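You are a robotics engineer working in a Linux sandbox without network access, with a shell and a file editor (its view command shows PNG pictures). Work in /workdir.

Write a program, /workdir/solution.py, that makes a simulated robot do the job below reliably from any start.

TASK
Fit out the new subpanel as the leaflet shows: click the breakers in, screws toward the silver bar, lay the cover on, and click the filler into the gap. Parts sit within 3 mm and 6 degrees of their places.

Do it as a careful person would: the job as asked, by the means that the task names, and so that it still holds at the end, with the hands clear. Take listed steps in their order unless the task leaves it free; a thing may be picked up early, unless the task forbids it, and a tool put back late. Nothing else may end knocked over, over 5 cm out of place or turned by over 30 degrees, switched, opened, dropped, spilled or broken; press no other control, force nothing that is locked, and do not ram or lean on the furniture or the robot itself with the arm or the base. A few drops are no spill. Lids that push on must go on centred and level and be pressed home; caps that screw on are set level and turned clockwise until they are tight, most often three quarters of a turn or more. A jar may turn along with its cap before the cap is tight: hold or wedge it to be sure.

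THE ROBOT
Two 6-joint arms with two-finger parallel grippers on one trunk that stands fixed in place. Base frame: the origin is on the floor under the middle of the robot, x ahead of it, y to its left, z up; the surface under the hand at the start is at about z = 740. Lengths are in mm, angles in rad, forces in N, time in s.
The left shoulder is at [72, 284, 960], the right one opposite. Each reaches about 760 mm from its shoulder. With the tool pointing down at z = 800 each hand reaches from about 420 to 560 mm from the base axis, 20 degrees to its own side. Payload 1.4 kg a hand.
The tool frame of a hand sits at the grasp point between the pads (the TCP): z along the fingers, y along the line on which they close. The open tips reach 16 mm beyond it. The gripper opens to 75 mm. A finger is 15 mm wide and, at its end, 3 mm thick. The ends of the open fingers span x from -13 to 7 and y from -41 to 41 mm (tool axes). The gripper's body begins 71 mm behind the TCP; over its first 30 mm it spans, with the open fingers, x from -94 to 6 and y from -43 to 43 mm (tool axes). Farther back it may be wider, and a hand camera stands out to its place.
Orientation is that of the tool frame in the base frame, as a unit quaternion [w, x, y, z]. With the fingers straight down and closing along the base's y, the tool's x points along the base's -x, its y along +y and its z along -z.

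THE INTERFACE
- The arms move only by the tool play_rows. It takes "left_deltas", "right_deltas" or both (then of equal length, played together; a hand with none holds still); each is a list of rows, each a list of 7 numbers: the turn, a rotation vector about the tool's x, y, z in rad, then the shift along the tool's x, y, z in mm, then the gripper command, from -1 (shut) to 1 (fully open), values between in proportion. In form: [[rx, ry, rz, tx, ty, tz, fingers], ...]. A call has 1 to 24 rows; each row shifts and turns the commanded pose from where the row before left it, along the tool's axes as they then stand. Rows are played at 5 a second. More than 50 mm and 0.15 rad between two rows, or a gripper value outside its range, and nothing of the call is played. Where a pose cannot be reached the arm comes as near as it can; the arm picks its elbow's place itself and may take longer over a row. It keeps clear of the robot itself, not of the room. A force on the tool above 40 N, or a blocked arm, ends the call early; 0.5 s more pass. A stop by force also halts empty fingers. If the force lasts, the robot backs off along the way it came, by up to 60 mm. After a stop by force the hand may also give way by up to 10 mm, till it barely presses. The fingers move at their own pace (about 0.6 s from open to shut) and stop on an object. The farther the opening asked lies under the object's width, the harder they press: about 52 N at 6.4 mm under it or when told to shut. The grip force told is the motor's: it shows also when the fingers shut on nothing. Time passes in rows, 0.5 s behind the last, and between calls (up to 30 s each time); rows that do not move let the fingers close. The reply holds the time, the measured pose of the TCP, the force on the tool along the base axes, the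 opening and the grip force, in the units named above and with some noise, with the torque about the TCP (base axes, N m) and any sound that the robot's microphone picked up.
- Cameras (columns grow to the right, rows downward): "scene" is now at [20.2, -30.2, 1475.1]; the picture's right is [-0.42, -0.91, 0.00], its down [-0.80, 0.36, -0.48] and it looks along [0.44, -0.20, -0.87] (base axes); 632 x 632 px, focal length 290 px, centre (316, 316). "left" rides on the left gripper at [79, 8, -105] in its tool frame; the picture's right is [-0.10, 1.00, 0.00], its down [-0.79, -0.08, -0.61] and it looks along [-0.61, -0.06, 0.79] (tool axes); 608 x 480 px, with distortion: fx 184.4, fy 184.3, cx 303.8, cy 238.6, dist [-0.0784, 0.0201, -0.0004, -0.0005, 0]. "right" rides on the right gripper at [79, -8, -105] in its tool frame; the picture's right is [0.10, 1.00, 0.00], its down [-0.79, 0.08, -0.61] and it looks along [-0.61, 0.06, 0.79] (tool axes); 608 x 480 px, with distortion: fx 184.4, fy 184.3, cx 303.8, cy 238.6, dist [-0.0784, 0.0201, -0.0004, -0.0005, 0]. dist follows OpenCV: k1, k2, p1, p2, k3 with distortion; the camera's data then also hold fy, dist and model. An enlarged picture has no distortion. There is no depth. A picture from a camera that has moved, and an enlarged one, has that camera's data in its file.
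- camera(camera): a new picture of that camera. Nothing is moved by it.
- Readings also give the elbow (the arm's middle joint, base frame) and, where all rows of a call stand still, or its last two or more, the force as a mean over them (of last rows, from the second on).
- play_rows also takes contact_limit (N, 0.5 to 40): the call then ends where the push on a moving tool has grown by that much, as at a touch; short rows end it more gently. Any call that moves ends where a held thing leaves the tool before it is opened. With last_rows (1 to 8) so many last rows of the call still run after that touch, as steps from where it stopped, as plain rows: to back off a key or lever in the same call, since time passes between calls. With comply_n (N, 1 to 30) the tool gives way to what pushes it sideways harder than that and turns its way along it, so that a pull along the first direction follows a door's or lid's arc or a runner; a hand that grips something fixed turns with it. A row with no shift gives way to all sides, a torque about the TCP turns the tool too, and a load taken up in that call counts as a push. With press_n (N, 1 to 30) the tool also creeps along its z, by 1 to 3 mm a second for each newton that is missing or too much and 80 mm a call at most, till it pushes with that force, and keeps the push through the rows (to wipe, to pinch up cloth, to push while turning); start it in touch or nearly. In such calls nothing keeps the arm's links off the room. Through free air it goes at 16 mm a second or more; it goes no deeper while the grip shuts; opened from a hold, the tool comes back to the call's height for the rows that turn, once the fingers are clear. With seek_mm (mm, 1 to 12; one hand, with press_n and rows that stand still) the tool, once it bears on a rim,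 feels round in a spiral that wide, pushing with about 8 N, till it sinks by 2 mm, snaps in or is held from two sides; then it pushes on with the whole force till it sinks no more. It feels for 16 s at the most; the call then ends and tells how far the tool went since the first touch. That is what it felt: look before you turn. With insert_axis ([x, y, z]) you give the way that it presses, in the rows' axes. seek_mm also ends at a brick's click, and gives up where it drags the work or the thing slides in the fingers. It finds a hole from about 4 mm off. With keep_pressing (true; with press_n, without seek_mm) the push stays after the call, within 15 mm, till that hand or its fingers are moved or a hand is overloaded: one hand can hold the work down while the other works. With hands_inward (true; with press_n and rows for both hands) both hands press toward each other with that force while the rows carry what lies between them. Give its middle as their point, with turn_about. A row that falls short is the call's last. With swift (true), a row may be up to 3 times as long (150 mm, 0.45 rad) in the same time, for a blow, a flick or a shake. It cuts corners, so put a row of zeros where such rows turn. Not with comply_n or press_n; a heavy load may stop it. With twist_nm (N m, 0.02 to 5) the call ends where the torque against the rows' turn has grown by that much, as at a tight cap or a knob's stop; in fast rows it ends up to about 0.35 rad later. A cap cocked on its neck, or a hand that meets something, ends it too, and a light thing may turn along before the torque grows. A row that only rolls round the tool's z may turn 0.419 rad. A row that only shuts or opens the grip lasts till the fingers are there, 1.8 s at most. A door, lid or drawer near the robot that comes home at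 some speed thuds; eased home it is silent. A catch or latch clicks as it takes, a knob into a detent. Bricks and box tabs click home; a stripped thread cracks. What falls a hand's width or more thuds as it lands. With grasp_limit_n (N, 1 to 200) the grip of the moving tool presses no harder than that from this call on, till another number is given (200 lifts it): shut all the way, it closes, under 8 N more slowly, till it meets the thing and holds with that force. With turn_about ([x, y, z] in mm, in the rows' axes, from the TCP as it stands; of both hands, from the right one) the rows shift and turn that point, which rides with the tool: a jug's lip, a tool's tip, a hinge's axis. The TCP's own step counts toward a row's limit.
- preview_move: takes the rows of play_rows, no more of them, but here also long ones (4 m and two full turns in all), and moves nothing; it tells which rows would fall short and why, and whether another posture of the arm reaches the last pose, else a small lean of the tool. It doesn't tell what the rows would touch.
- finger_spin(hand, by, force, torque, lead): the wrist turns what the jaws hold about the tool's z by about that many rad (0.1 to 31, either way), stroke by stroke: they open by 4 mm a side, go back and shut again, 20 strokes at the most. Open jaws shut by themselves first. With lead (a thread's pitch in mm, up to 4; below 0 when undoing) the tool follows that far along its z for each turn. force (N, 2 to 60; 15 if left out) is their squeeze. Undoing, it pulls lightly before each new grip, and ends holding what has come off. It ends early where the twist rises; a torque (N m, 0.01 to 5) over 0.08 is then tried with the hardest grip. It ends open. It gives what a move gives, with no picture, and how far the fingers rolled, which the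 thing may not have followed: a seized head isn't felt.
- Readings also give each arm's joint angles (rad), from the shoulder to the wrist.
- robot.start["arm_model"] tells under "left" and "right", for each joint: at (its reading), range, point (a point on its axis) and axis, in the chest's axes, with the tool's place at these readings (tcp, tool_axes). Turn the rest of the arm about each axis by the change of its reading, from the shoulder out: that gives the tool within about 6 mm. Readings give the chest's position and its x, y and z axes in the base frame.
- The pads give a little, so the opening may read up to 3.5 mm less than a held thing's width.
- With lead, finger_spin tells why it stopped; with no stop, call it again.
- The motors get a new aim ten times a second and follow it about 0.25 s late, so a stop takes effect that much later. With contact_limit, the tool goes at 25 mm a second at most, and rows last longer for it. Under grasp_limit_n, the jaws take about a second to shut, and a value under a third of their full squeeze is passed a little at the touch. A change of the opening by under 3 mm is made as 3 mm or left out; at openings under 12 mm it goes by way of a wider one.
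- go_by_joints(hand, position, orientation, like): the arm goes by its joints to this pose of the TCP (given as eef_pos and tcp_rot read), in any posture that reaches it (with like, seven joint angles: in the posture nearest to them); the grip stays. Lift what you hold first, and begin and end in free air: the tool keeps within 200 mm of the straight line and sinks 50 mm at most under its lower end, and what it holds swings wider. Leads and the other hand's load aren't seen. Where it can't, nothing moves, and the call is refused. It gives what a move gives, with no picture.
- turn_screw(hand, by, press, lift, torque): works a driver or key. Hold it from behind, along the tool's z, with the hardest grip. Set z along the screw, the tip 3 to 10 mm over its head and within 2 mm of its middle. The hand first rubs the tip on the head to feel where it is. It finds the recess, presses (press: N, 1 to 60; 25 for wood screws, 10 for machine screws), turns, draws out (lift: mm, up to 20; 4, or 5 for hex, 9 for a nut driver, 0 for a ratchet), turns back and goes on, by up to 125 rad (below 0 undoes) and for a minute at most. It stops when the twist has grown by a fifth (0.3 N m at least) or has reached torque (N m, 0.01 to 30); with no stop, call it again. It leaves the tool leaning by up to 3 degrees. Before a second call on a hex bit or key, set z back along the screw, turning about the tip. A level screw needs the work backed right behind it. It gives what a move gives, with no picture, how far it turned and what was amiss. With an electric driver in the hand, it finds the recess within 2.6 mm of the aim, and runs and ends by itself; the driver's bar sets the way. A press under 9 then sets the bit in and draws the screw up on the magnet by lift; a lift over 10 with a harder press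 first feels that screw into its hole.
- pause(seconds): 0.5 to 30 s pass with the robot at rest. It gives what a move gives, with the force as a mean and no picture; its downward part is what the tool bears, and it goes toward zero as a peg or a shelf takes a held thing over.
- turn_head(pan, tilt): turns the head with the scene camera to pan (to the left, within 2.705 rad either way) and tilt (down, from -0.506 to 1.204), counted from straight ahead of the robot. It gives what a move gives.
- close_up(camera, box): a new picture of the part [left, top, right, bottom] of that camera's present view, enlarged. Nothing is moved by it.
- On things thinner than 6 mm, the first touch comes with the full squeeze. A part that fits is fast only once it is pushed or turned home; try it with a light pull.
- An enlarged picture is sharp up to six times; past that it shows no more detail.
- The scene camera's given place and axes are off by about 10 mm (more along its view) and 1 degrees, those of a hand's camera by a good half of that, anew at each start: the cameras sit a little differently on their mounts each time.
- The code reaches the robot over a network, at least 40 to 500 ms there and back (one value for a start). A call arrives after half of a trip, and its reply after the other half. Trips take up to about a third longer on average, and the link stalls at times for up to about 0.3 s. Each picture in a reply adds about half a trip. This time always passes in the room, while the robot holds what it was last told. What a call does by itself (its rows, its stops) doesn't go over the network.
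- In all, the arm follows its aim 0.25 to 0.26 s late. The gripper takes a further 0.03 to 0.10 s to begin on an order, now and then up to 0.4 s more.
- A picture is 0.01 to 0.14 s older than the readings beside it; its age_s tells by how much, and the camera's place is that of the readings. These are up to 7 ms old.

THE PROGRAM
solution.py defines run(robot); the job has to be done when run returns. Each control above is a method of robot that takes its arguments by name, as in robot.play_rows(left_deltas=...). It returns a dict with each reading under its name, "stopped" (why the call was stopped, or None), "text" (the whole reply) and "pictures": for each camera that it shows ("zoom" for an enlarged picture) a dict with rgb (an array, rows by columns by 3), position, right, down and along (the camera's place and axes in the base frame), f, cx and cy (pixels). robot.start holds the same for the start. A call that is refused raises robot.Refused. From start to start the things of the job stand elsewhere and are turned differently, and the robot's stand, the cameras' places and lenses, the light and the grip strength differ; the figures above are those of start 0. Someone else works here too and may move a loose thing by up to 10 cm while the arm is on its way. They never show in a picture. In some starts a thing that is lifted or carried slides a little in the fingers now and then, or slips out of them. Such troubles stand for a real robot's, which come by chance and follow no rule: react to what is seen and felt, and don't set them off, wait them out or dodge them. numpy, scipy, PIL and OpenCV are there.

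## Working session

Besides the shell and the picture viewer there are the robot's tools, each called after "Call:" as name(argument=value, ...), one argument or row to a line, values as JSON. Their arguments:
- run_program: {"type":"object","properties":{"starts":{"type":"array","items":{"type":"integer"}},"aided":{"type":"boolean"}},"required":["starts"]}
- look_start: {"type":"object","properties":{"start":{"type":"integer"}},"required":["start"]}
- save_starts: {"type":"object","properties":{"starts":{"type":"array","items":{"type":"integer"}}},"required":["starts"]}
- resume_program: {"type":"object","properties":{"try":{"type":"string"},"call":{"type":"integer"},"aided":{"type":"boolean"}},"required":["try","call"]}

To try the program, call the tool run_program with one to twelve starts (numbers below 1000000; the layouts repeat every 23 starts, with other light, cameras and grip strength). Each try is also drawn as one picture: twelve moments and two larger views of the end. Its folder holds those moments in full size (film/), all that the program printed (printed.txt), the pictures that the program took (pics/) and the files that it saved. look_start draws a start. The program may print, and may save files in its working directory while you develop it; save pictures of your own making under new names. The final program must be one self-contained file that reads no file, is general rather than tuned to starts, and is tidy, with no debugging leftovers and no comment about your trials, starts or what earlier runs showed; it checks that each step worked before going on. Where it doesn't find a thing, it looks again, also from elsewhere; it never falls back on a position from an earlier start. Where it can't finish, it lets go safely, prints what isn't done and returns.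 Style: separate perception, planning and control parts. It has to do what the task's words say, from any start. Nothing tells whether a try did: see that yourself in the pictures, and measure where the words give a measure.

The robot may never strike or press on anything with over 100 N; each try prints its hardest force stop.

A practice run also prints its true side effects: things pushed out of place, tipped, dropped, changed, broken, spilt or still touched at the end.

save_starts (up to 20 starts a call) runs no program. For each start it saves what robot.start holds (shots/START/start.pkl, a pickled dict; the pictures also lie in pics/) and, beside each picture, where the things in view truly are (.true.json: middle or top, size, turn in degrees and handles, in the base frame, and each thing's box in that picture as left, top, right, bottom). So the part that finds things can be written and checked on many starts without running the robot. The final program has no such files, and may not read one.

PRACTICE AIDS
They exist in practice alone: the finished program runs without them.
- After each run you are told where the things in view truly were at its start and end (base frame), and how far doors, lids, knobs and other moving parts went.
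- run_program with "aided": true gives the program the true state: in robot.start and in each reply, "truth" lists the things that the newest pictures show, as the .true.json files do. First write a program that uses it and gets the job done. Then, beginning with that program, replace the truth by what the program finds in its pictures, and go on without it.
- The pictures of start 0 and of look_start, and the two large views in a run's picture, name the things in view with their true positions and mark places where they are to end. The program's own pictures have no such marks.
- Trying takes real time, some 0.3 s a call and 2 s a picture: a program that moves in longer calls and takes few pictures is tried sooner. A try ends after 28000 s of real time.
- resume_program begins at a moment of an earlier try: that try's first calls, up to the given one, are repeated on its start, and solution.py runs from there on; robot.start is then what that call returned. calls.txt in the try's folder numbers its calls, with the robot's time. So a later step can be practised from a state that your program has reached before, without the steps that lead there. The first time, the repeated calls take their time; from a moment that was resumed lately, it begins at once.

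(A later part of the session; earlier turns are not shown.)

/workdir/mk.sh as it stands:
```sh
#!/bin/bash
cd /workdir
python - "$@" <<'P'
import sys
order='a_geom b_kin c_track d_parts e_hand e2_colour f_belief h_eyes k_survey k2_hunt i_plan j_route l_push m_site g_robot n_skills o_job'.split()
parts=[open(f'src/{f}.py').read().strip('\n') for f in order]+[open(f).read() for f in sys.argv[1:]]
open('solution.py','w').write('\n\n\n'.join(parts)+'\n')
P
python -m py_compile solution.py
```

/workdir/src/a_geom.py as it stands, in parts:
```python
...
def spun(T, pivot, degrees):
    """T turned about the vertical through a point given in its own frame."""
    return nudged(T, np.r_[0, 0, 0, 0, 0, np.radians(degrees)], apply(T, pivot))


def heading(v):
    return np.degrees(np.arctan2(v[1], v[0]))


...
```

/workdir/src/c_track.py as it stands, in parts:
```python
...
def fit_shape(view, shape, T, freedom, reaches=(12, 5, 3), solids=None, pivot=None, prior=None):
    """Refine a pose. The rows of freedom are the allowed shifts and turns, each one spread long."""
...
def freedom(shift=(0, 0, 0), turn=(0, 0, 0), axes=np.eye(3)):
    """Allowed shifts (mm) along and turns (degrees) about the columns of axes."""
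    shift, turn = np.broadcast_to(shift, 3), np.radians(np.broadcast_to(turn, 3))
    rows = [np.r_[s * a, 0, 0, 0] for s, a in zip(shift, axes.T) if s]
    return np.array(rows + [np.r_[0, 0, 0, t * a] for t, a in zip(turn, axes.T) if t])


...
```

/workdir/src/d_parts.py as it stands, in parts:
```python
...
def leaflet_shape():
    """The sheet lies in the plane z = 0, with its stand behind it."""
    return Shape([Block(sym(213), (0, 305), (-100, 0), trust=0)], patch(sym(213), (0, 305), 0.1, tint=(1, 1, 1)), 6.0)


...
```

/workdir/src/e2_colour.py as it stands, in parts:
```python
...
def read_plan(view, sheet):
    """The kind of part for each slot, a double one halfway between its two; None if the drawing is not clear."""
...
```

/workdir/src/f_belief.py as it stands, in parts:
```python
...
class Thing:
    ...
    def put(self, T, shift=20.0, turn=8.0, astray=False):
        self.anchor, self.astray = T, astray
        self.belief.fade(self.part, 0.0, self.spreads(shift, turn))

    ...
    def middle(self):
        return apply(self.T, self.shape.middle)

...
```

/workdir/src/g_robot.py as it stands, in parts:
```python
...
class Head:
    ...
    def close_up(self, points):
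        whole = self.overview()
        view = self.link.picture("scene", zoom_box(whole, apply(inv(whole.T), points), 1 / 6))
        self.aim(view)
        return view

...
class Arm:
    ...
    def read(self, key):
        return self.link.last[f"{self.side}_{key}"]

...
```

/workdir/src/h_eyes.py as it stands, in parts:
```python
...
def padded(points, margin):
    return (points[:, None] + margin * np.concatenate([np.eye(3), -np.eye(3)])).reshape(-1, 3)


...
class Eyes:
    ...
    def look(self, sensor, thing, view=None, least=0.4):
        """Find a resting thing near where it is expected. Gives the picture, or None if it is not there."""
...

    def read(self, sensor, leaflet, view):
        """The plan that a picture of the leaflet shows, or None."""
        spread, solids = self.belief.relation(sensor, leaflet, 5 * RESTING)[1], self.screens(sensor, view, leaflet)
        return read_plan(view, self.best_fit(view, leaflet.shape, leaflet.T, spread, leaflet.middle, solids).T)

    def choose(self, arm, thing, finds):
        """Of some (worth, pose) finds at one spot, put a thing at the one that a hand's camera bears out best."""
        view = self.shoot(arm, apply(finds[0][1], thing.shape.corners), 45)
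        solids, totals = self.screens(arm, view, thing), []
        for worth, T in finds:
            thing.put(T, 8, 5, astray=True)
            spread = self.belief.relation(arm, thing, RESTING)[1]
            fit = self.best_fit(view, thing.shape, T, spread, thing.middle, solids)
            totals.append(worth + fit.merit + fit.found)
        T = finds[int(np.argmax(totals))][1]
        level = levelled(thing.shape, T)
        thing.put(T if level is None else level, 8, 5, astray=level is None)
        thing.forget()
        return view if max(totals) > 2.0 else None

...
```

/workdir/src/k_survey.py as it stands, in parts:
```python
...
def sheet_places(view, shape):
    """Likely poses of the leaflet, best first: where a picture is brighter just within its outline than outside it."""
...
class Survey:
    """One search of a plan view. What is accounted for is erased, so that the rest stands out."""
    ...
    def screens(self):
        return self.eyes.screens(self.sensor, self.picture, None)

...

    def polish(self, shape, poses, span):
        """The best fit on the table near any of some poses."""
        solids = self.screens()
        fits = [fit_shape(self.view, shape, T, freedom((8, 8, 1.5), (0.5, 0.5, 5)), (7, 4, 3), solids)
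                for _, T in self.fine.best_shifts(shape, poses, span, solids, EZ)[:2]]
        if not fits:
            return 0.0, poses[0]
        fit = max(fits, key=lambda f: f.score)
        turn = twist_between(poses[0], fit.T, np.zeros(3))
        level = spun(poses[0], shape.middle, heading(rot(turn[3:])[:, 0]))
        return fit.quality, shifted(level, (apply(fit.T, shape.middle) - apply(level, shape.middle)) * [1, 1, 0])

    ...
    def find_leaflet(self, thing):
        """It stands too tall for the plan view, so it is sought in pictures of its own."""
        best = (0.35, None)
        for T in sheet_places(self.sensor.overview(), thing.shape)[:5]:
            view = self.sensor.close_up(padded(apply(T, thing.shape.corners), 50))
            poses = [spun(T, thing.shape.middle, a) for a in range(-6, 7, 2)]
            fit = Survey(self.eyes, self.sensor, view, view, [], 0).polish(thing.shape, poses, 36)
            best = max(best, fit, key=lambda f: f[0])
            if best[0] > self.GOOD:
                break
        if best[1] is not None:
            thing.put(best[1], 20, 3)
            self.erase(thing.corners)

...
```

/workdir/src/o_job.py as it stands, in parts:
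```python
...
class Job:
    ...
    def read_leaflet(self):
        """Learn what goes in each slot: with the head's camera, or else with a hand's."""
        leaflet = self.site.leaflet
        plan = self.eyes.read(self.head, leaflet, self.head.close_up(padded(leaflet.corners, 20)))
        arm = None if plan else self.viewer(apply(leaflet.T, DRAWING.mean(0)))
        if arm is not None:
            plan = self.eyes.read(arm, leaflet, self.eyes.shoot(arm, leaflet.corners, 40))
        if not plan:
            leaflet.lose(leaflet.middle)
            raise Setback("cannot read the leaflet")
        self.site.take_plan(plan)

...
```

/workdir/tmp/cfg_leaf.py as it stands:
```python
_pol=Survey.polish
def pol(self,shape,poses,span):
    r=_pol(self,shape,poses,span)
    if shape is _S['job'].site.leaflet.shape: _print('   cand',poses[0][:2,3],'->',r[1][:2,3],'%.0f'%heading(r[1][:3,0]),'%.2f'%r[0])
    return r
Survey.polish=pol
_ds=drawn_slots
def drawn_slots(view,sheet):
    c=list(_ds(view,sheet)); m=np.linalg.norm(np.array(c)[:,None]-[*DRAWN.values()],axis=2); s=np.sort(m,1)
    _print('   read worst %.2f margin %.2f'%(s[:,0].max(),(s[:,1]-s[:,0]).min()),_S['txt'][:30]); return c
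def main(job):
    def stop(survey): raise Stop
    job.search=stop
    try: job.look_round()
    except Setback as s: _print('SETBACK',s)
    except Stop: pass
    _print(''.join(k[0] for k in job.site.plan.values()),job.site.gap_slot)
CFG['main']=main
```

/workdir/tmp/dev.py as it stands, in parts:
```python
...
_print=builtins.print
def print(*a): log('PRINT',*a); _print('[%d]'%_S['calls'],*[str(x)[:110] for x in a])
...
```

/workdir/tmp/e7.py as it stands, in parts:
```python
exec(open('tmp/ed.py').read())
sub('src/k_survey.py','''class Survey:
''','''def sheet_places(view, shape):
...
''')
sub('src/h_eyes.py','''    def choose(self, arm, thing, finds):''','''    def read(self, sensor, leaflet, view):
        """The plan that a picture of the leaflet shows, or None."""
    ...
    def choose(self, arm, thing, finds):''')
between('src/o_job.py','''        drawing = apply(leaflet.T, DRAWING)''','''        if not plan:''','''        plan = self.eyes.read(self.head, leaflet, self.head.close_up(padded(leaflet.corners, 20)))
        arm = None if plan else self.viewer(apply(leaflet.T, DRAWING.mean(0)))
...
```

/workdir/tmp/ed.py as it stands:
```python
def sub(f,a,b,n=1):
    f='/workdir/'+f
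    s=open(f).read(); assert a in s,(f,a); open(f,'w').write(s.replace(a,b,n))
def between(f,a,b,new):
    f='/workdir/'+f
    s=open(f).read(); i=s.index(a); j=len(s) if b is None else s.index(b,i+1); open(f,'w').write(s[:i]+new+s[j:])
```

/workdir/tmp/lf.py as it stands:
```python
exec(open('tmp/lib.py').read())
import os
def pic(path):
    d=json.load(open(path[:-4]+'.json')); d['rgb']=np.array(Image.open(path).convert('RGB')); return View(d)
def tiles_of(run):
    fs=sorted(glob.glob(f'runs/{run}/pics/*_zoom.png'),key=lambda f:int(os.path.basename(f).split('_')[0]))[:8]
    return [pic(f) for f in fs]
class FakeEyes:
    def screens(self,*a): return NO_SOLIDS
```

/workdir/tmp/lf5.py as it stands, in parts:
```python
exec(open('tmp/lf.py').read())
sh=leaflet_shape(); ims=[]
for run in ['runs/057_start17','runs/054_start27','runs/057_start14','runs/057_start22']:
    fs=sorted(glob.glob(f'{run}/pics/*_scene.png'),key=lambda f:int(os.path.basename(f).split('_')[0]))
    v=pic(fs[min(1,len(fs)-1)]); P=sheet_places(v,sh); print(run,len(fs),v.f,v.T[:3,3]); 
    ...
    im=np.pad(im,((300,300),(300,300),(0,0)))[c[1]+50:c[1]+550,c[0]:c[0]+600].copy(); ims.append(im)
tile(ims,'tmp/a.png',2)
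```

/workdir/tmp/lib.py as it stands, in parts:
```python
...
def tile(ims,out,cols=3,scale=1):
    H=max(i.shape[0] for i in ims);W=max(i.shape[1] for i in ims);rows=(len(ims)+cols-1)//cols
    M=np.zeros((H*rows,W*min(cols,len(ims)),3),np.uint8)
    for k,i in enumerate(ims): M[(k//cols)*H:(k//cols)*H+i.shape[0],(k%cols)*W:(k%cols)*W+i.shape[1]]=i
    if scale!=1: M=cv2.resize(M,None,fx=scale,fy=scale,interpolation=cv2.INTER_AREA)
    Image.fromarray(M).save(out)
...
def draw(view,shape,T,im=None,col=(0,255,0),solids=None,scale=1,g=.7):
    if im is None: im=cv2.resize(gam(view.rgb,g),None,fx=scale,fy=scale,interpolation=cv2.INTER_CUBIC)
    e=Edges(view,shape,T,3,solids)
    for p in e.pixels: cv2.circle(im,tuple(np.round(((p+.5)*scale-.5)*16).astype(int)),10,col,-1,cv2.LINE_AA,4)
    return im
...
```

Call:
run_program(
  starts=[12,13,14,15,16,17,18,19,20,21,22,27],
)

```text
start 12: the program ran to its end; ended at 24 s after 17 calls; force stops 0; side effects: none; picture: runs/058_start12/film.png
truly, at the start (base frame, mm): new subpanel middle [581.0, -41.0, 774.0], turned -89.0 degrees; subpanel cover middle [707.0, 265.0, 750.0], turned 167.0 degrees; double breaker middle [443.0, 222.0, 765.0], turned 170.0 degrees; twenty amp breaker middle [314.0, 318.0, 752.0], turned -95.0 degrees; fifteen amp breaker middle [423.0, -393.0, 752.0], turned -23.0 degrees; ground fault breaker middle [584.0, 491.0, 752.0], turned 72.0 degrees; twenty amp breaker middle [325.0, 24.0, 752.0], turned -15.0 degrees; fifteen amp breaker middle [640.0, -287.0, 752.0], turned 114.0 degrees; fifteen amp breaker middle [375.0, -94.0, 752.0], turned -172.0 degrees; twenty amp breaker middle [452.0, -264.0, 752.0], turned -87.0 degrees; filler plate middle [518.0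, -449.0, 750.0], turned 40.0 degrees
truly, at the end (base frame, mm): new subpanel middle [581.0, -41.0, 774.0], turned -89.0 degrees; subpanel cover middle [707.0, 265.0, 750.0], turned 167.0 degrees; double breaker middle [443.0, 222.0, 765.0], turned 170.0 degrees; twenty amp breaker middle [314.0, 318.0, 752.0], turned -95.0 degrees; fifteen amp breaker middle [423.0, -393.0, 752.0], turned -23.0 degrees; ground fault breaker middle [584.0, 491.0, 752.0], turned 72.0 degrees; twenty amp breaker middle [325.0, 24.0, 752.0], turned -15.0 degrees; fifteen amp breaker middle [640.0, -287.0, 752.0], turned 114.0 degrees; fifteen amp breaker middle [375.0, -94.0, 752.0], turned -172.0 degrees; twenty amp breaker middle [452.0, -264.0, 752.0], turned -87.0 degrees; filler plate middle [518.0, -449.0, 750.0], turned 40.0 degrees
   cand [783.2 -97.9] -> [ 780.7 -109.3] -101 0.92
   read worst 0.07 margin 0.44 #1 sc 0.93 least 0.93 merit 0.
dtfgtfft 7.0

start 13: the program ran to its end; ended at 32 s after 17 calls; force stops 0; side effects: none; picture: runs/058_start13/film.png
truly, at the start (base frame, mm): new subpanel middle [570.0, -40.0, 774.0], turned -90.0 degrees; subpanel cover middle [759.0, 333.0, 750.0], turned 171.0 degrees; double breaker middle [465.0, 437.0, 765.0], turned 141.0 degrees; twenty amp breaker middle [503.0, 182.0, 752.0], turned 178.0 degrees; fifteen amp breaker middle [381.0, -511.0, 752.0], turned -4.0 degrees; ground fault breaker middle [432.0, 290.0, 752.0], turned -99.0 degrees; twenty amp breaker middle [348.0, 65.0, 752.0], turned 44.0 degrees; fifteen amp breaker middle [617.0, -366.0, 752.0], turned -146.0 degrees; fifteen amp breaker middle [639.0, -254.0, 752.0], turned -60.0 degrees; twenty amp breaker middle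 [312.0, -311.0, 752.0], turned -113.0 degrees; filler plate middle [506.0, -322.0, 750.0], turned 34.0 degrees
truly, at the end (base frame, mm): new subpanel middle [570.0, -40.0, 774.0], turned -90.0 degrees; subpanel cover middle [759.0, 333.0, 750.0], turned 171.0 degrees; double breaker middle [465.0, 437.0, 765.0], turned 141.0 degrees; twenty amp breaker middle [503.0, 182.0, 752.0], turned 178.0 degrees; fifteen amp breaker middle [381.0, -511.0, 752.0], turned -4.0 degrees; ground fault breaker middle [432.0, 290.0, 752.0], turned -99.0 degrees; twenty amp breaker middle [348.0, 65.0, 752.0], turned 44.0 degrees; fifteen amp breaker middle [617.0, -366.0, 752.0], turned -146.0 degrees; fifteen amp breaker middle [639.0, -254.0, 752.0], turned -60.0 degrees; twenty amp breaker middle [312.0, -311.0, 752.0], turned -113.0 degrees; filler plate middle [506.0, -322.0, 750.0], turned 34.0 degrees
   cand [ 759.8 -157.5] -> [ 763.3 -168.8] -85 0.91
   read worst 0.06 margin 0.47 #1 sc 0.94 least 0.94 merit 0.
dtfgtfft 7.0

start 14: the program ran to its end; ended at 27 s after 17 calls; force stops 0; side effects: none; picture: runs/058_start14/film.png
truly, at the start (base frame, mm): new subpanel middle [548.0, -105.0, 774.0], turned 91.0 degrees; subpanel cover middle [722.0, 254.0, 750.0], turned 175.0 degrees; double breaker middle [485.0, 410.0, 765.0], turned 177.0 degrees; twenty amp breaker middle [330.0, 63.0, 752.0], turned -84.0 degrees; fifteen amp breaker middle [331.0, -293.0, 752.0], turned 22.0 degrees; ground fault breaker middle [457.0, 185.0, 752.0], turned 105.0 degrees; twenty amp breaker middle [309.0, 359.0, 752.0], turned 63.0 degrees; fifteen amp breaker middle [438.0, -359.0, 752.0], turned -78.0 degrees; fifteen amp breaker middle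 [371.0, -562.0, 752.0], turned 144.0 degrees; twenty amp breaker middle [610.0, -457.0, 752.0], turned 95.0 degrees; filler plate middle [622.0, -349.0, 750.0], turned 105.0 degrees
truly, at the end (base frame, mm): new subpanel middle [548.0, -105.0, 774.0], turned 91.0 degrees; subpanel cover middle [722.0, 254.0, 750.0], turned 175.0 degrees; double breaker middle [485.0, 410.0, 765.0], turned 177.0 degrees; twenty amp breaker middle [330.0, 63.0, 752.0], turned -84.0 degrees; fifteen amp breaker middle [331.0, -293.0, 752.0], turned 22.0 degrees; ground fault breaker middle [457.0, 185.0, 752.0], turned 105.0 degrees; twenty amp breaker middle [309.0, 359.0, 752.0], turned 63.0 degrees; fifteen amp breaker middle [438.0, -359.0, 752.0], turned -78.0 degrees; fifteen amp breaker middle [371.0, -562.0, 752.0], turned 144.0 degrees; twenty amp breaker middle [610.0, -457.0, 752.0], turned 95.0 degrees; filler plate middle [622.0, -349.0, 750.0], turned 105.0 degrees
   cand [ 720.7 -107.5] -> [ 729.8 -121.1] -91 0.73
   read worst 0.09 margin 0.39 #1 sc 0.96 least 0.96 merit 0.
dtfgtfft 7.0

start 15: the program ran to its end; ended at 22 s after 17 calls; force stops 0; side effects: none; picture: runs/058_start15/film.png
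truly, at the start (base frame, mm): new subpanel middle [581.0, -35.0, 774.0], turned -87.0 degrees; subpanel cover middle [788.0, 353.0, 750.0], turned 104.0 degrees; double breaker middle [533.0, 443.0, 765.0], turned -90.0 degrees; twenty amp breaker middle [381.0, 43.0, 752.0], turned 114.0 degrees; fifteen amp breaker middle [562.0, -431.0, 752.0], turned -78.0 degrees; ground fault breaker middle [470.0, 214.0, 752.0], turned 146.0 degrees; twenty amp breaker middle [305.0, 259.0, 752.0], turned -59.0 degrees; fifteen amp breaker middle [402.0, -149.0, 752.0], turned 48.0 degrees; fifteen amp breaker middle [534.0, -291.0, 752.0], turned 156.0 degrees; twenty amp breaker middle [563.0, -556.0, 752.0], turned 179.0 degrees; filler plate middle [361.0, -282.0, 750.0], turned 90.0 degrees
truly, at the end (base frame, mm): new subpanel middle [581.0, -35.0, 774.0], turned -87.0 degrees; subpanel cover middle [788.0, 353.0, 750.0], turned 104.0 degrees; double breaker middle [533.0, 443.0, 765.0], turned -90.0 degrees; twenty amp breaker middle [381.0, 43.0, 752.0], turned 114.0 degrees; fifteen amp breaker middle [562.0, -431.0, 752.0], turned -78.0 degrees; ground fault breaker middle [470.0, 214.0, 752.0], turned 146.0 degrees; twenty amp breaker middle [305.0, 259.0, 752.0], turned -59.0 degrees; fifteen amp breaker middle [402.0, -149.0, 752.0], turned 48.0 degrees; fifteen amp breaker middle [534.0, -291.0, 752.0], turned 156.0 degrees; twenty amp breaker middle [563.0, -556.0, 752.0], turned 179.0 degrees; filler plate middle [361.0, -282.0, 750.0], turned 90.0 degrees
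   cand [ 758.  -127.6] -> [ 756.3 -141.6] -76 0.73
   read worst 0.10 margin 0.41 #1 sc 0.96 least 0.96 merit 0.
dtfgtfft 7.0

start 16: the program ran to its end; ended at 25 s after 25 calls; force stops 0; side effects: none; picture: runs/058_start16/film.png
truly, at the start (base frame, mm): new subpanel middle [588.0, -19.0, 774.0], turned -91.0 degrees; subpanel cover middle [798.0, 340.0, 750.0], turned -80.0 degrees; double breaker middle [400.0, 401.0, 765.0], turned 4.0 degrees; twenty amp breaker middle [423.0, 292.0, 752.0], turned -57.0 degrees; fifteen amp breaker middle [656.0, -512.0, 752.0], turned -64.0 degrees; ground fault breaker middle [395.0, 153.0, 752.0], turned -122.0 degrees; twenty amp breaker middle [412.0, -8.0, 752.0], turned -147.0 degrees; fifteen amp breaker middle [343.0, -269.0, 752.0], turned -2.0 degrees; fifteen amp breaker middle [499.0, -269.0, 752.0], turned -177.0 degrees; twenty amp breaker middle [409.0, -439.0, 752.0], turned -161.0 degrees; filler plate middle [536.0, -545.0, 750.0], turned 0.0 degrees
truly, at the end (base frame, mm): new subpanel middle [588.0, -19.0, 774.0], turned -91.0 degrees; subpanel cover middle [798.0, 340.0, 750.0], turned -80.0 degrees; double breaker middle [400.0, 401.0, 765.0], turned 4.0 degrees; twenty amp breaker middle [423.0, 292.0, 752.0], turned -57.0 degrees; fifteen amp breaker middle [656.0, -512.0, 752.0], turned -64.0 degrees; ground fault breaker middle [395.0, 153.0, 752.0], turned -122.0 degrees; twenty amp breaker middle [412.0, -8.0, 752.0], turned -147.0 degrees; fifteen amp breaker middle [343.0, -269.0, 752.0], turned -2.0 degrees; fifteen amp breaker middle [499.0, -269.0, 752.0], turned -177.0 degrees; twenty amp breaker middle [409.0, -439.0, 752.0], turned -161.0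 degrees; filler plate middle [536.0, -545.0, 750.0], turned 0.0 degrees
   cand [ 820.7 -137.5] -> [ 829.5 -147.6] -84 0.56
   cand [ 798.  -177.6] -> [ 830.9 -147.2] -85 0.57
   cand [ 760.7 -127.5] -> [ 814.  -151.1] -91 0.26
   cand [ 839.8 -167.5] -> [ 832.9 -179.8] -84 0.55
   cand [ 820.7 -277.5] -> [ 836.8 -302.8] -85 0.39
   read worst 0.09 margin 0.32 #1 sc 0.96 least 0.96 merit 0.
dtfgtfft 7.0

start 17: the program ran to its end; ended at 26 s after 19 calls; force stops 0; side effects: none; picture: runs/058_start17/film.png
truly, at the start (base frame, mm): new subpanel middle [610.0, -65.0, 774.0], turned -89.0 degrees; subpanel cover middle [806.0, 343.0, 750.0], turned 177.0 degrees; double breaker middle [457.0, 426.0, 765.0], turned 148.0 degrees; twenty amp breaker middle [429.0, 194.0, 778.0], turned -92.0 degrees; fifteen amp breaker middle [423.0, -267.0, 752.0], turned -95.0 degrees; ground fault breaker middle [542.0, 295.0, 752.0], turned -94.0 degrees; twenty amp breaker middle [289.0, 162.0, 752.0], turned -157.0 degrees; fifteen amp breaker middle [298.0, -353.0, 752.0], turned -33.0 degrees; fifteen amp breaker middle [665.0, -387.0, 752.0], turned -180.0 degrees; twenty amp breaker middle [406.0, -93.0, 752.0], turned -64.0 degrees; filler plate middle [479.0, -385.0, 750.0], turned 1.0 degrees
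truly, at the end (base frame, mm): new subpanel middle [610.0, -65.0, 774.0], turned -89.0 degrees; subpanel cover middle [806.0, 343.0, 750.0], turned 177.0 degrees; double breaker middle [457.0, 426.0, 765.0], turned 148.0 degrees; twenty amp breaker middle [429.0, 194.0, 778.0], turned -92.0 degrees; fifteen amp breaker middle [423.0, -267.0, 752.0], turned -95.0 degrees; ground fault breaker middle [542.0, 295.0, 752.0], turned -94.0 degrees; twenty amp breaker middle [289.0, 162.0, 752.0], turned -157.0 degrees; fifteen amp breaker middle [298.0, -353.0, 752.0], turned -33.0 degrees; fifteen amp breaker middle [665.0, -387.0, 752.0], turned -180.0 degrees; twenty amp breaker middle [406.0, -93.0, 752.0], turned -64.0 degrees; filler plate middle [479.0, -385.0, 750.0], turned 1.0 degrees
   cand [769.8 -17.5] -> [809.9 -17.9] -94 0.62
   cand [821.5   2.4] -> [810.   -6.9] -94 0.66
   read worst 0.08 margin 0.48 #1 sc 0.94 least 0.94 merit 0.
dtfgtfft 7.0

start 18: the program ran to its end; ended at 30 s after 18 calls; force stops 0; side effects: none; picture: runs/058_start18/film.png
truly, at the start (base frame, mm): new subpanel middle [570.0, -90.0, 774.0], turned -90.0 degrees; subpanel cover middle [743.0, 323.0, 750.0], turned 60.0 degrees; double breaker middle [490.0, 355.0, 765.0], turned -47.0 degrees; twenty amp breaker middle [698.0, 27.0, 778.0], turned 175.0 degrees; fifteen amp breaker middle [389.0, -240.0, 752.0], turned -135.0 degrees; ground fault breaker middle [340.0, 145.0, 752.0], turned 115.0 degrees; twenty amp breaker middle [491.0, 203.0, 752.0], turned 160.0 degrees; fifteen amp breaker middle [373.0, 18.0, 752.0], turned 91.0 degrees; fifteen amp breaker middle [476.0, -469.0, 752.0], turned -127.0 degrees; twenty amp breaker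 middle [429.0, -372.0, 752.0], turned -60.0 degrees
truly, at the end (base frame, mm): new subpanel middle [570.0, -90.0, 774.0], turned -90.0 degrees; subpanel cover middle [743.0, 323.0, 750.0], turned 60.0 degrees; double breaker middle [490.0, 355.0, 765.0], turned -47.0 degrees; twenty amp breaker middle [698.0, 27.0, 778.0], turned 175.0 degrees; fifteen amp breaker middle [389.0, -240.0, 752.0], turned -135.0 degrees; ground fault breaker middle [340.0, 145.0, 752.0], turned 115.0 degrees; twenty amp breaker middle [491.0, 203.0, 752.0], turned 160.0 degrees; fifteen amp breaker middle [373.0, 18.0, 752.0], turned 91.0 degrees; fifteen amp breaker middle [476.0, -469.0, 752.0], turned -127.0 degrees; twenty amp breaker middle [429.0, -372.0, 752.0], turned -60.0 degrees; filler plate middle [533.0, -325.0, 750.0], turned 165.0 degrees
   cand [ 798.9 -217.5] -> [ 787.8 -233. ] -82 0.95
   read worst 0.11 margin 0.30 #1 sc 0.94 least 0.94 merit 0.
dtfgtfft 7.0

start 19: the program ran to its end; ended at 21 s after 16 calls; force stops 0; side effects: none; picture: runs/058_start19/film.png
truly, at the start (base frame, mm): new subpanel middle [601.0, -44.0, 774.0], turned -91.0 degrees; subpanel cover middle [799.0, 345.0, 750.0], turned -116.0 degrees; double breaker middle [531.0, 361.0, 765.0], turned -57.0 degrees; twenty amp breaker middle [409.0, 117.0, 752.0], turned -136.0 degrees; fifteen amp breaker middle [375.0, -504.0, 752.0], turned -5.0 degrees; ground fault breaker middle [536.0, 227.0, 752.0], turned 71.0 degrees; twenty amp breaker middle [320.0, 249.0, 752.0], turned 147.0 degrees; fifteen amp breaker middle [574.0, -272.0, 752.0], turned 54.0 degrees; fifteen amp breaker middle [313.0, -319.0, 752.0], turned 13.0 degrees; twenty amp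 breaker middle [495.0, -317.0, 778.0], turned 178.0 degrees; filler plate middle [505.0, -407.0, 750.0], turned -149.0 degrees
truly, at the end (base frame, mm): new subpanel middle [601.0, -44.0, 774.0], turned -91.0 degrees; subpanel cover middle [799.0, 345.0, 750.0], turned -116.0 degrees; double breaker middle [531.0, 361.0, 765.0], turned -57.0 degrees; twenty amp breaker middle [409.0, 117.0, 752.0], turned -136.0 degrees; fifteen amp breaker middle [375.0, -504.0, 752.0], turned -5.0 degrees; ground fault breaker middle [536.0, 227.0, 752.0], turned 71.0 degrees; twenty amp breaker middle [320.0, 249.0, 752.0], turned 147.0 degrees; fifteen amp breaker middle [574.0, -272.0, 752.0], turned 54.0 degrees; fifteen amp breaker middle [313.0, -319.0, 752.0], turned 13.0 degrees; twenty amp breaker middle [495.0, -317.0, 778.0], turned 178.0 degrees; filler plate middle [505.0, -407.0, 750.0], turned -149.0 degrees
   cand [ 768.9 -147.5] -> [ 774.  -153.8] -83 0.78
   read worst 0.07 margin 0.44 #1 sc 0.96 least 0.96 merit 0.
dtfgtfft 7.0

start 20: the program ran to its end; ended at 27 s after 18 calls; force stops 0; side effects: none; picture: runs/058_start20/film.png
truly, at the start (base frame, mm): new subpanel middle [422.0, -210.0, 774.0], turned -3.0 degrees; subpanel cover middle [741.0, 186.0, 750.0], turned -62.0 degrees; double breaker middle [515.0, 233.0, 765.0], turned -148.0 degrees; twenty amp breaker middle [331.0, 217.0, 752.0], turned 84.0 degrees; fifteen amp breaker middle [566.0, -423.0, 752.0], turned 124.0 degrees; ground fault breaker middle [285.0, -35.0, 752.0], turned 13.0 degrees; twenty amp breaker middle [406.0, 14.0, 752.0], turned -50.0 degrees; fifteen amp breaker middle [505.0, -394.0, 752.0], turned 3.0 degrees; fifteen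 amp breaker middle [597.0, -554.0, 752.0], turned 140.0 degrees; twenty amp breaker middle [293.0, -502.0, 752.0], turned -77.0 degrees; filler plate middle [412.0, -589.0, 750.0], turned 138.0 degrees
truly, at the end (base frame, mm): new subpanel middle [422.0, -210.0, 774.0], turned -3.0 degrees; subpanel cover middle [741.0, 186.0, 750.0], turned -62.0 degrees; double breaker middle [515.0, 233.0, 765.0], turned -148.0 degrees; twenty amp breaker middle [331.0, 217.0, 752.0], turned 84.0 degrees; fifteen amp breaker middle [566.0, -423.0, 752.0], turned 124.0 degrees; ground fault breaker middle [285.0, -35.0, 752.0], turned 13.0 degrees; twenty amp breaker middle [406.0, 14.0, 752.0], turned -50.0 degrees; fifteen amp breaker middle [505.0, -394.0, 752.0], turned 3.0 degrees; fifteen amp breaker middle [597.0, -554.0, 752.0], turned 140.0 degrees; twenty amp breaker middle [293.0, -502.0, 752.0], turned -77.0 degrees; filler plate middle [412.0, -589.0, 750.0], turned 138.0 degrees
   cand [ 710.7 -247.5] -> [ 695.6 -251.8] -92 0.97
   read worst 0.08 margin 0.48 #1 sc 0.97 least 0.97 merit 0.
dtfgtfft 7.0

start 21: the program ran to its end; ended at 23 s after 25 calls; force stops 0; side effects: none; picture: runs/058_start21/film.png
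truly, at the start (base frame, mm): new subpanel middle [587.0, -35.0, 774.0], turned -88.0 degrees; subpanel cover middle [780.0, 337.0, 750.0], turned -133.0 degrees; double breaker middle [342.0, 370.0, 765.0], turned 71.0 degrees; twenty amp breaker middle [360.0, -75.0, 752.0], turned 7.0 degrees; fifteen amp breaker middle [499.0, -510.0, 752.0], turned -109.0 degrees; ground fault breaker middle [394.0, 168.0, 752.0], turned 125.0 degrees; twenty amp breaker middle [463.0, 291.0, 752.0], turned 6.0 degrees; fifteen amp breaker middle [638.0, -262.0, 752.0], turned -174.0 degrees; fifteen amp breaker middle [390.0, -440.0, 752.0], turned 47.0 degrees; twenty amp breaker middle [737.0, -422.0, 752.0], turned 47.0 degrees; filler plate middle [436.0, -201.0, 750.0], turned 96.0 degrees
truly, at the end (base frame, mm): new subpanel middle [587.0, -35.0, 774.0], turned -88.0 degrees; subpanel cover middle [780.0, 337.0, 750.0], turned -133.0 degrees; double breaker middle [342.0, 370.0, 765.0], turned 71.0 degrees; twenty amp breaker middle [360.0, -75.0, 752.0], turned 7.0 degrees; fifteen amp breaker middle [499.0, -510.0, 752.0], turned -109.0 degrees; ground fault breaker middle [394.0, 168.0, 752.0], turned 125.0 degrees; twenty amp breaker middle [463.0, 291.0, 752.0], turned 6.0 degrees; fifteen amp breaker middle [638.0, -262.0, 752.0], turned -174.0 degrees; fifteen amp breaker middle [390.0, -440.0, 752.0], turned 47.0 degrees; twenty amp breaker middle [737.0, -422.0, 752.0], turned 47.0 degrees; filler plate middle [436.0, -201.0, 750.0], turned 96.0 degrees
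   cand [ 752.4 -107.7] -> [ 754.5 -118.7] -97 0.54
   cand [ 719.8 -127.5] -> [ 737.3 -111.7] -97 0.48
   cand [734.9 -78.5] -> [ 746.4 -110.2] -101 0.18
   cand [701.5 -97.6] -> [ 744.4 -118.1] -100 0.53
   cand [ 717.2 -167.8] -> [ 756.8 -141.7] -83 0.13
   read worst 0.09 margin 0.46 #1 sc 0.92 least 0.92 merit 0.
dtfgtfft 7.0

start 22: the program ran to its end; ended at 27 s after 21 calls; force stops 0; side effects: none; picture: runs/058_start22/film.png
truly, at the start (base frame, mm): new subpanel middle [552.0, -125.0, 774.0], turned 87.0 degrees; subpanel cover middle [744.0, 346.0, 750.0], turned -159.0 degrees; double breaker middle [299.0, 434.0, 765.0], turned 15.0 degrees; twenty amp breaker middle [291.0, 63.0, 752.0], turned 30.0 degrees; fifteen amp breaker middle [356.0, -368.0, 752.0], turned -20.0 degrees; ground fault breaker middle [482.0, 185.0, 752.0], turned -130.0 degrees; twenty amp breaker middle [363.0, 202.0, 752.0], turned 88.0 degrees; fifteen amp breaker middle [534.0, -359.0, 752.0], turned -3.0 degrees; fifteen amp breaker middle [431.0, -533.0, 752.0], turned 3.0 degrees; twenty amp breaker middle [342.0, -233.0, 752.0], turned 8.0 degrees; filler plate middle [568.0, -547.0, 750.0], turned 115.0 degrees
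truly, at the end (base frame, mm): new subpanel middle [552.0, -125.0, 774.0], turned 87.0 degrees; subpanel cover middle [744.0, 346.0, 750.0], turned -159.0 degrees; double breaker middle [299.0, 434.0, 765.0], turned 15.0 degrees; twenty amp breaker middle [291.0, 63.0, 752.0], turned 30.0 degrees; fifteen amp breaker middle [356.0, -368.0, 752.0], turned -20.0 degrees; ground fault breaker middle [482.0, 185.0, 752.0], turned -130.0 degrees; twenty amp breaker middle [363.0, 202.0, 752.0], turned 88.0 degrees; fifteen amp breaker middle [534.0, -359.0, 752.0], turned -3.0 degrees; fifteen amp breaker middle [431.0, -533.0, 752.0], turned 3.0 degrees; twenty amp breaker middle [342.0, -233.0, 752.0], turned 8.0 degrees; filler plate middle [568.0, -547.0, 750.0], turned 115.0 degrees
   cand [ 670.7 -197.5] -> [ 669.1 -216.3] -86 0.75
   read worst 0.09 margin 0.35 #1 sc 0.97 least 0.97 merit 0.
dtfgtfft 7.0

start 27: the program ran to its end; ended at 21 s after 18 calls; force stops 0; side effects: none; picture: runs/058_start27/film.png
truly, at the start (base frame, mm): new subpanel middle [553.0, -74.0, 774.0], turned -93.0 degrees; subpanel cover middle [735.0, 283.0, 750.0], turned -174.0 degrees; double breaker middle [397.0, 377.0, 765.0], turned -70.0 degrees; twenty amp breaker middle [334.0, 98.0, 752.0], turned 165.0 degrees; fifteen amp breaker middle [342.0, -543.0, 752.0], turned -13.0 degrees; ground fault breaker middle [426.0, 248.0, 778.0], turned -103.0 degrees; twenty amp breaker middle [348.0, -6.0, 752.0], turned 159.0 degrees; fifteen amp breaker middle [587.0, -591.0, 752.0], turned -82.0 degrees; fifteen amp breaker middle [382.0, -368.0, 752.0], turned 34.0 degrees; twenty amp breaker middle [292.0, -137.0, 752.0], turned -115.0 degrees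; filler plate middle [626.0, -475.0, 750.0], turned 73.0 degrees
truly, at the end (base frame, mm): new subpanel middle [553.0, -74.0, 774.0], turned -93.0 degrees; subpanel cover middle [735.0, 283.0, 750.0], turned -174.0 degrees; double breaker middle [397.0, 377.0, 765.0], turned -70.0 degrees; twenty amp breaker middle [334.0, 98.0, 752.0], turned 165.0 degrees; fifteen amp breaker middle [342.0, -543.0, 752.0], turned -13.0 degrees; ground fault breaker middle [426.0, 248.0, 778.0], turned -103.0 degrees; twenty amp breaker middle [348.0, -6.0, 752.0], turned 159.0 degrees; fifteen amp breaker middle [587.0, -591.0, 752.0], turned -82.0 degrees; fifteen amp breaker middle [382.0, -368.0, 752.0], turned 34.0 degrees; twenty amp breaker middle [292.0, -137.0, 752.0], turned -115.0 degrees; filler plate middle [626.0, -475.0, 750.0], turned 73.0 degrees
   cand [ 679.8 -137.5] -> [ 686.4 -145.5] -89 0.74
   read worst 0.09 margin 0.47 #1 sc 0.97 least 0.97 merit 0.
dtfgtfft 7.0
```

```bash
cd /workdir && python - <<'E'
exec(open('tmp/ed.py').read())
sub('src/k_survey.py','''    def polish(self, shape, poses, span):
        """The best fit on the table near any of some poses."""
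        solids = self.screens()
        fits = [fit_shape(self.view, shape, T, freedom((8, 8, 1.5), (0.5, 0.5, 5)), (7, 4, 3), solids)
''','''    def polish(self, shape, poses, span, slack=1.0):
        """The best fit on the table near any of some poses. Slack widens what counts as on the table."""
        solids, spread = self.screens(), freedom((8, 8, 1.5 * slack), (0.5 * slack, 0.5 * slack, 5))
        fits = [fit_shape(self.view, shape, T, spread, (7, 4, 3), solids)
''')
sub('src/k_survey.py','.polish(thing.shape, poses, 36)','.polish(thing.shape, poses, 36, slack=6)')
sub('src/k_survey.py','''            if best[0] > self.GOOD:
                break
        if best[1] is not None:''','''            if best[0] > 0.7:
                break
        if best[1] is not None:''')
E
cat > tmp/lf6.py <<'E'
exec(open('tmp/lf.py').read())
sh=leaflet_shape()
for run in sorted(glob.glob('runs/058_start*')):
    fs=sorted(glob.glob(f'{run}/pics/*.png'),key=lambda f:int(os.path.basename(f).split('_')[0]))
    sc=[f for f in fs if f.endswith('scene.png')][1]; zs=[f for f in fs[fs.index(sc):] if f.endswith('zoom.png')][:-1]
    P=sheet_places(pic(sc),sh); out=[]
    for T,z in zip(P,zs):
        v=pic(z); r=Survey(FakeEyes(),None,v,v,[],0).polish(sh,[spun(T,sh.middle,a) for a in range(-6,7,2)],36,6); out.append('%.2f %s %.0f'%(r[0],r[1][:2,3].round(),heading(r[1][:3,0])))
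    print(run,out)
E
python tmp/lf6.py
```

```text
runs/058_start12 ['0.92 [ 781. -109.] -101']
runs/058_start13 ['0.96 [ 766. -168.] -86']
runs/058_start14 ['0.72 [ 729. -121.] -91']
runs/058_start15 ['0.87 [ 769. -138.] -79']
runs/058_start16 ['0.57 [ 833. -146.] -85', '0.57 [ 833. -147.] -85', '0.33 [ 814. -145.] -92', '0.55 [ 833. -180.] -84', '0.39 [ 833. -302.] -86']
runs/058_start17 ['0.63 [806. -30.] -88', '0.67 [809.  -6.] -95']
runs/058_start18 ['0.95 [ 787. -233.] -82']
runs/058_start19 ['0.79 [ 776. -153.] -83']
runs/058_start20 ['0.97 [ 695. -252.] -92']
runs/058_start21 ['0.94 [ 760. -123.] -96', '0.80 [ 760. -126.] -94', '0.68 [749. -98.] -108', '0.56 [ 744. -114.] -102', '0.15 [ 761. -147.] -82']
runs/058_start22 ['0.76 [ 669. -217.] -86']
runs/058_start27 ['0.75 [ 680. -149.] -87']
```

```bash
cd /workdir && cat > tmp/lf7.py <<'E'
exec(open('tmp/lf.py').read())
sh=leaflet_shape(); ims=[]
for run in ('runs/058_start16','runs/058_start17'):
    fs=sorted(glob.glob(f'{run}/pics/*.png'),key=lambda f:int(os.path.basename(f).split('_')[0]))
    sc=[f for f in fs if f.endswith('scene.png')][1]; zs=[f for f in fs[fs.index(sc):] if f.endswith('zoom.png')][:-1]
    P=sheet_places(pic(sc),sh); out=[]
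    for T,z in list(zip(P,zs))[:2]:
        v=pic(z); r=Survey(FakeEyes(),None,v,v,[],0).polish(sh,[spun(T,sh.middle,a) for a in range(-6,7,2)],36,6); ims.append(draw(v,sh,r[1]))
tile(ims,'tmp/a.png',2,.8)
E
python tmp/lf7.py
```

```text
(no output)
```

View /workdir/tmp/a.png

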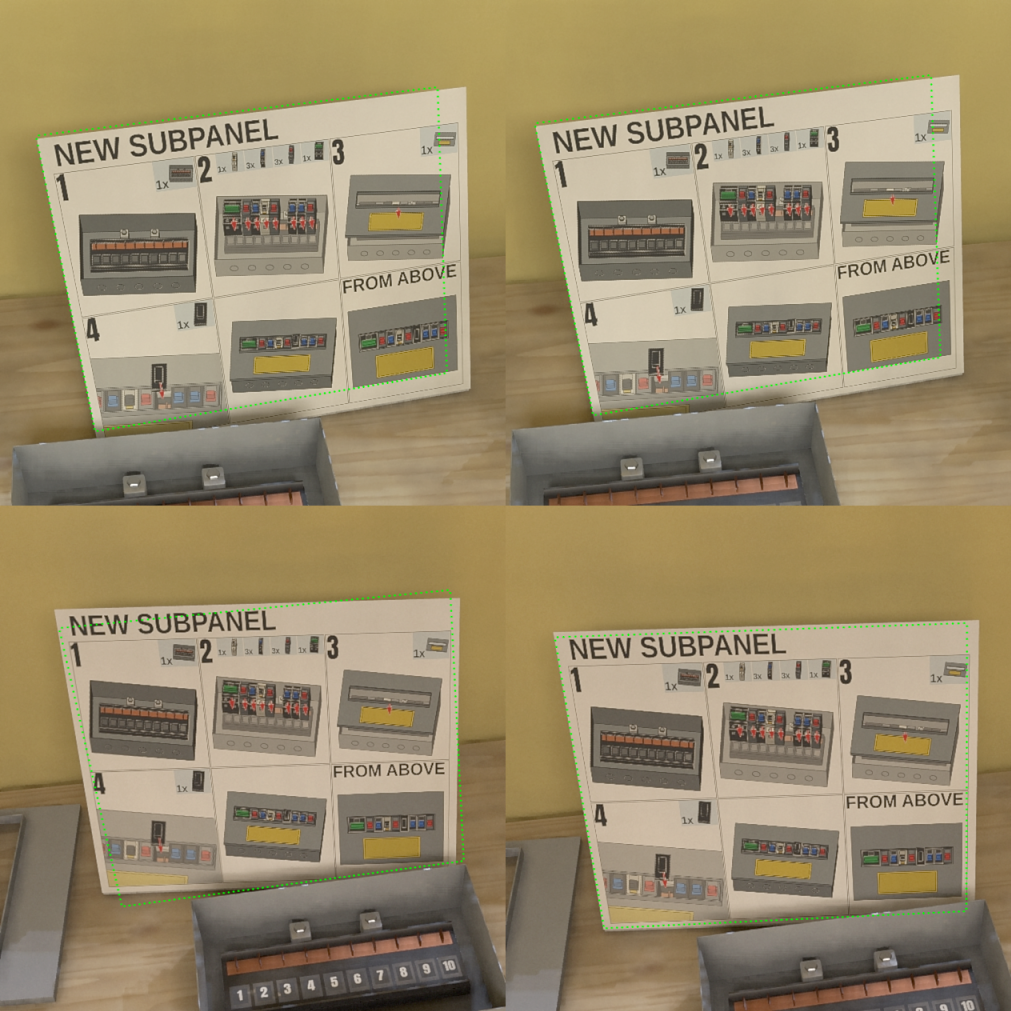

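```bash
cd /workdir && python - <<'E'
exec(open('tmp/ed.py').read())
between('src/h_eyes.py','    def read(self, sensor, leaflet, view):','    def choose(self','''    def read(self, sensor, leaflet, view):
        """The plan that a picture of the leaflet shows, or None."""
        return self.look(sensor, leaflet, view, least=0.55) and read_plan(view, leaflet.T)

''')
sub('src/k_survey.py','thing.put(best[1], 20, 3)','thing.put(best[1], 25, 4)')
sub('src/o_job.py','self.head.close_up(padded(leaflet.corners, 20))','self.head.close_up(padded(leaflet.corners, 35))')
E
cat >> tmp/cfg_leaf.py <<'E'
_rl=Job.read_leaflet
def rl(self):
    L=self.site.leaflet; a=L.T[:2,3]; _rl(self); _print('   moved',L.T[:2,3]-a,'head',self.site.belief.mean[self.head.part][:3],np.degrees(self.site.belief.mean[self.head.part][3:]),'panel',self.site.panel.middle[:2],'cover',self.site.cover.middle[:2])
Job.read_leaflet=rl
E
./mk.sh tmp/dev.py tmp/cfg_leaf.py
```

```text
(no output)
```

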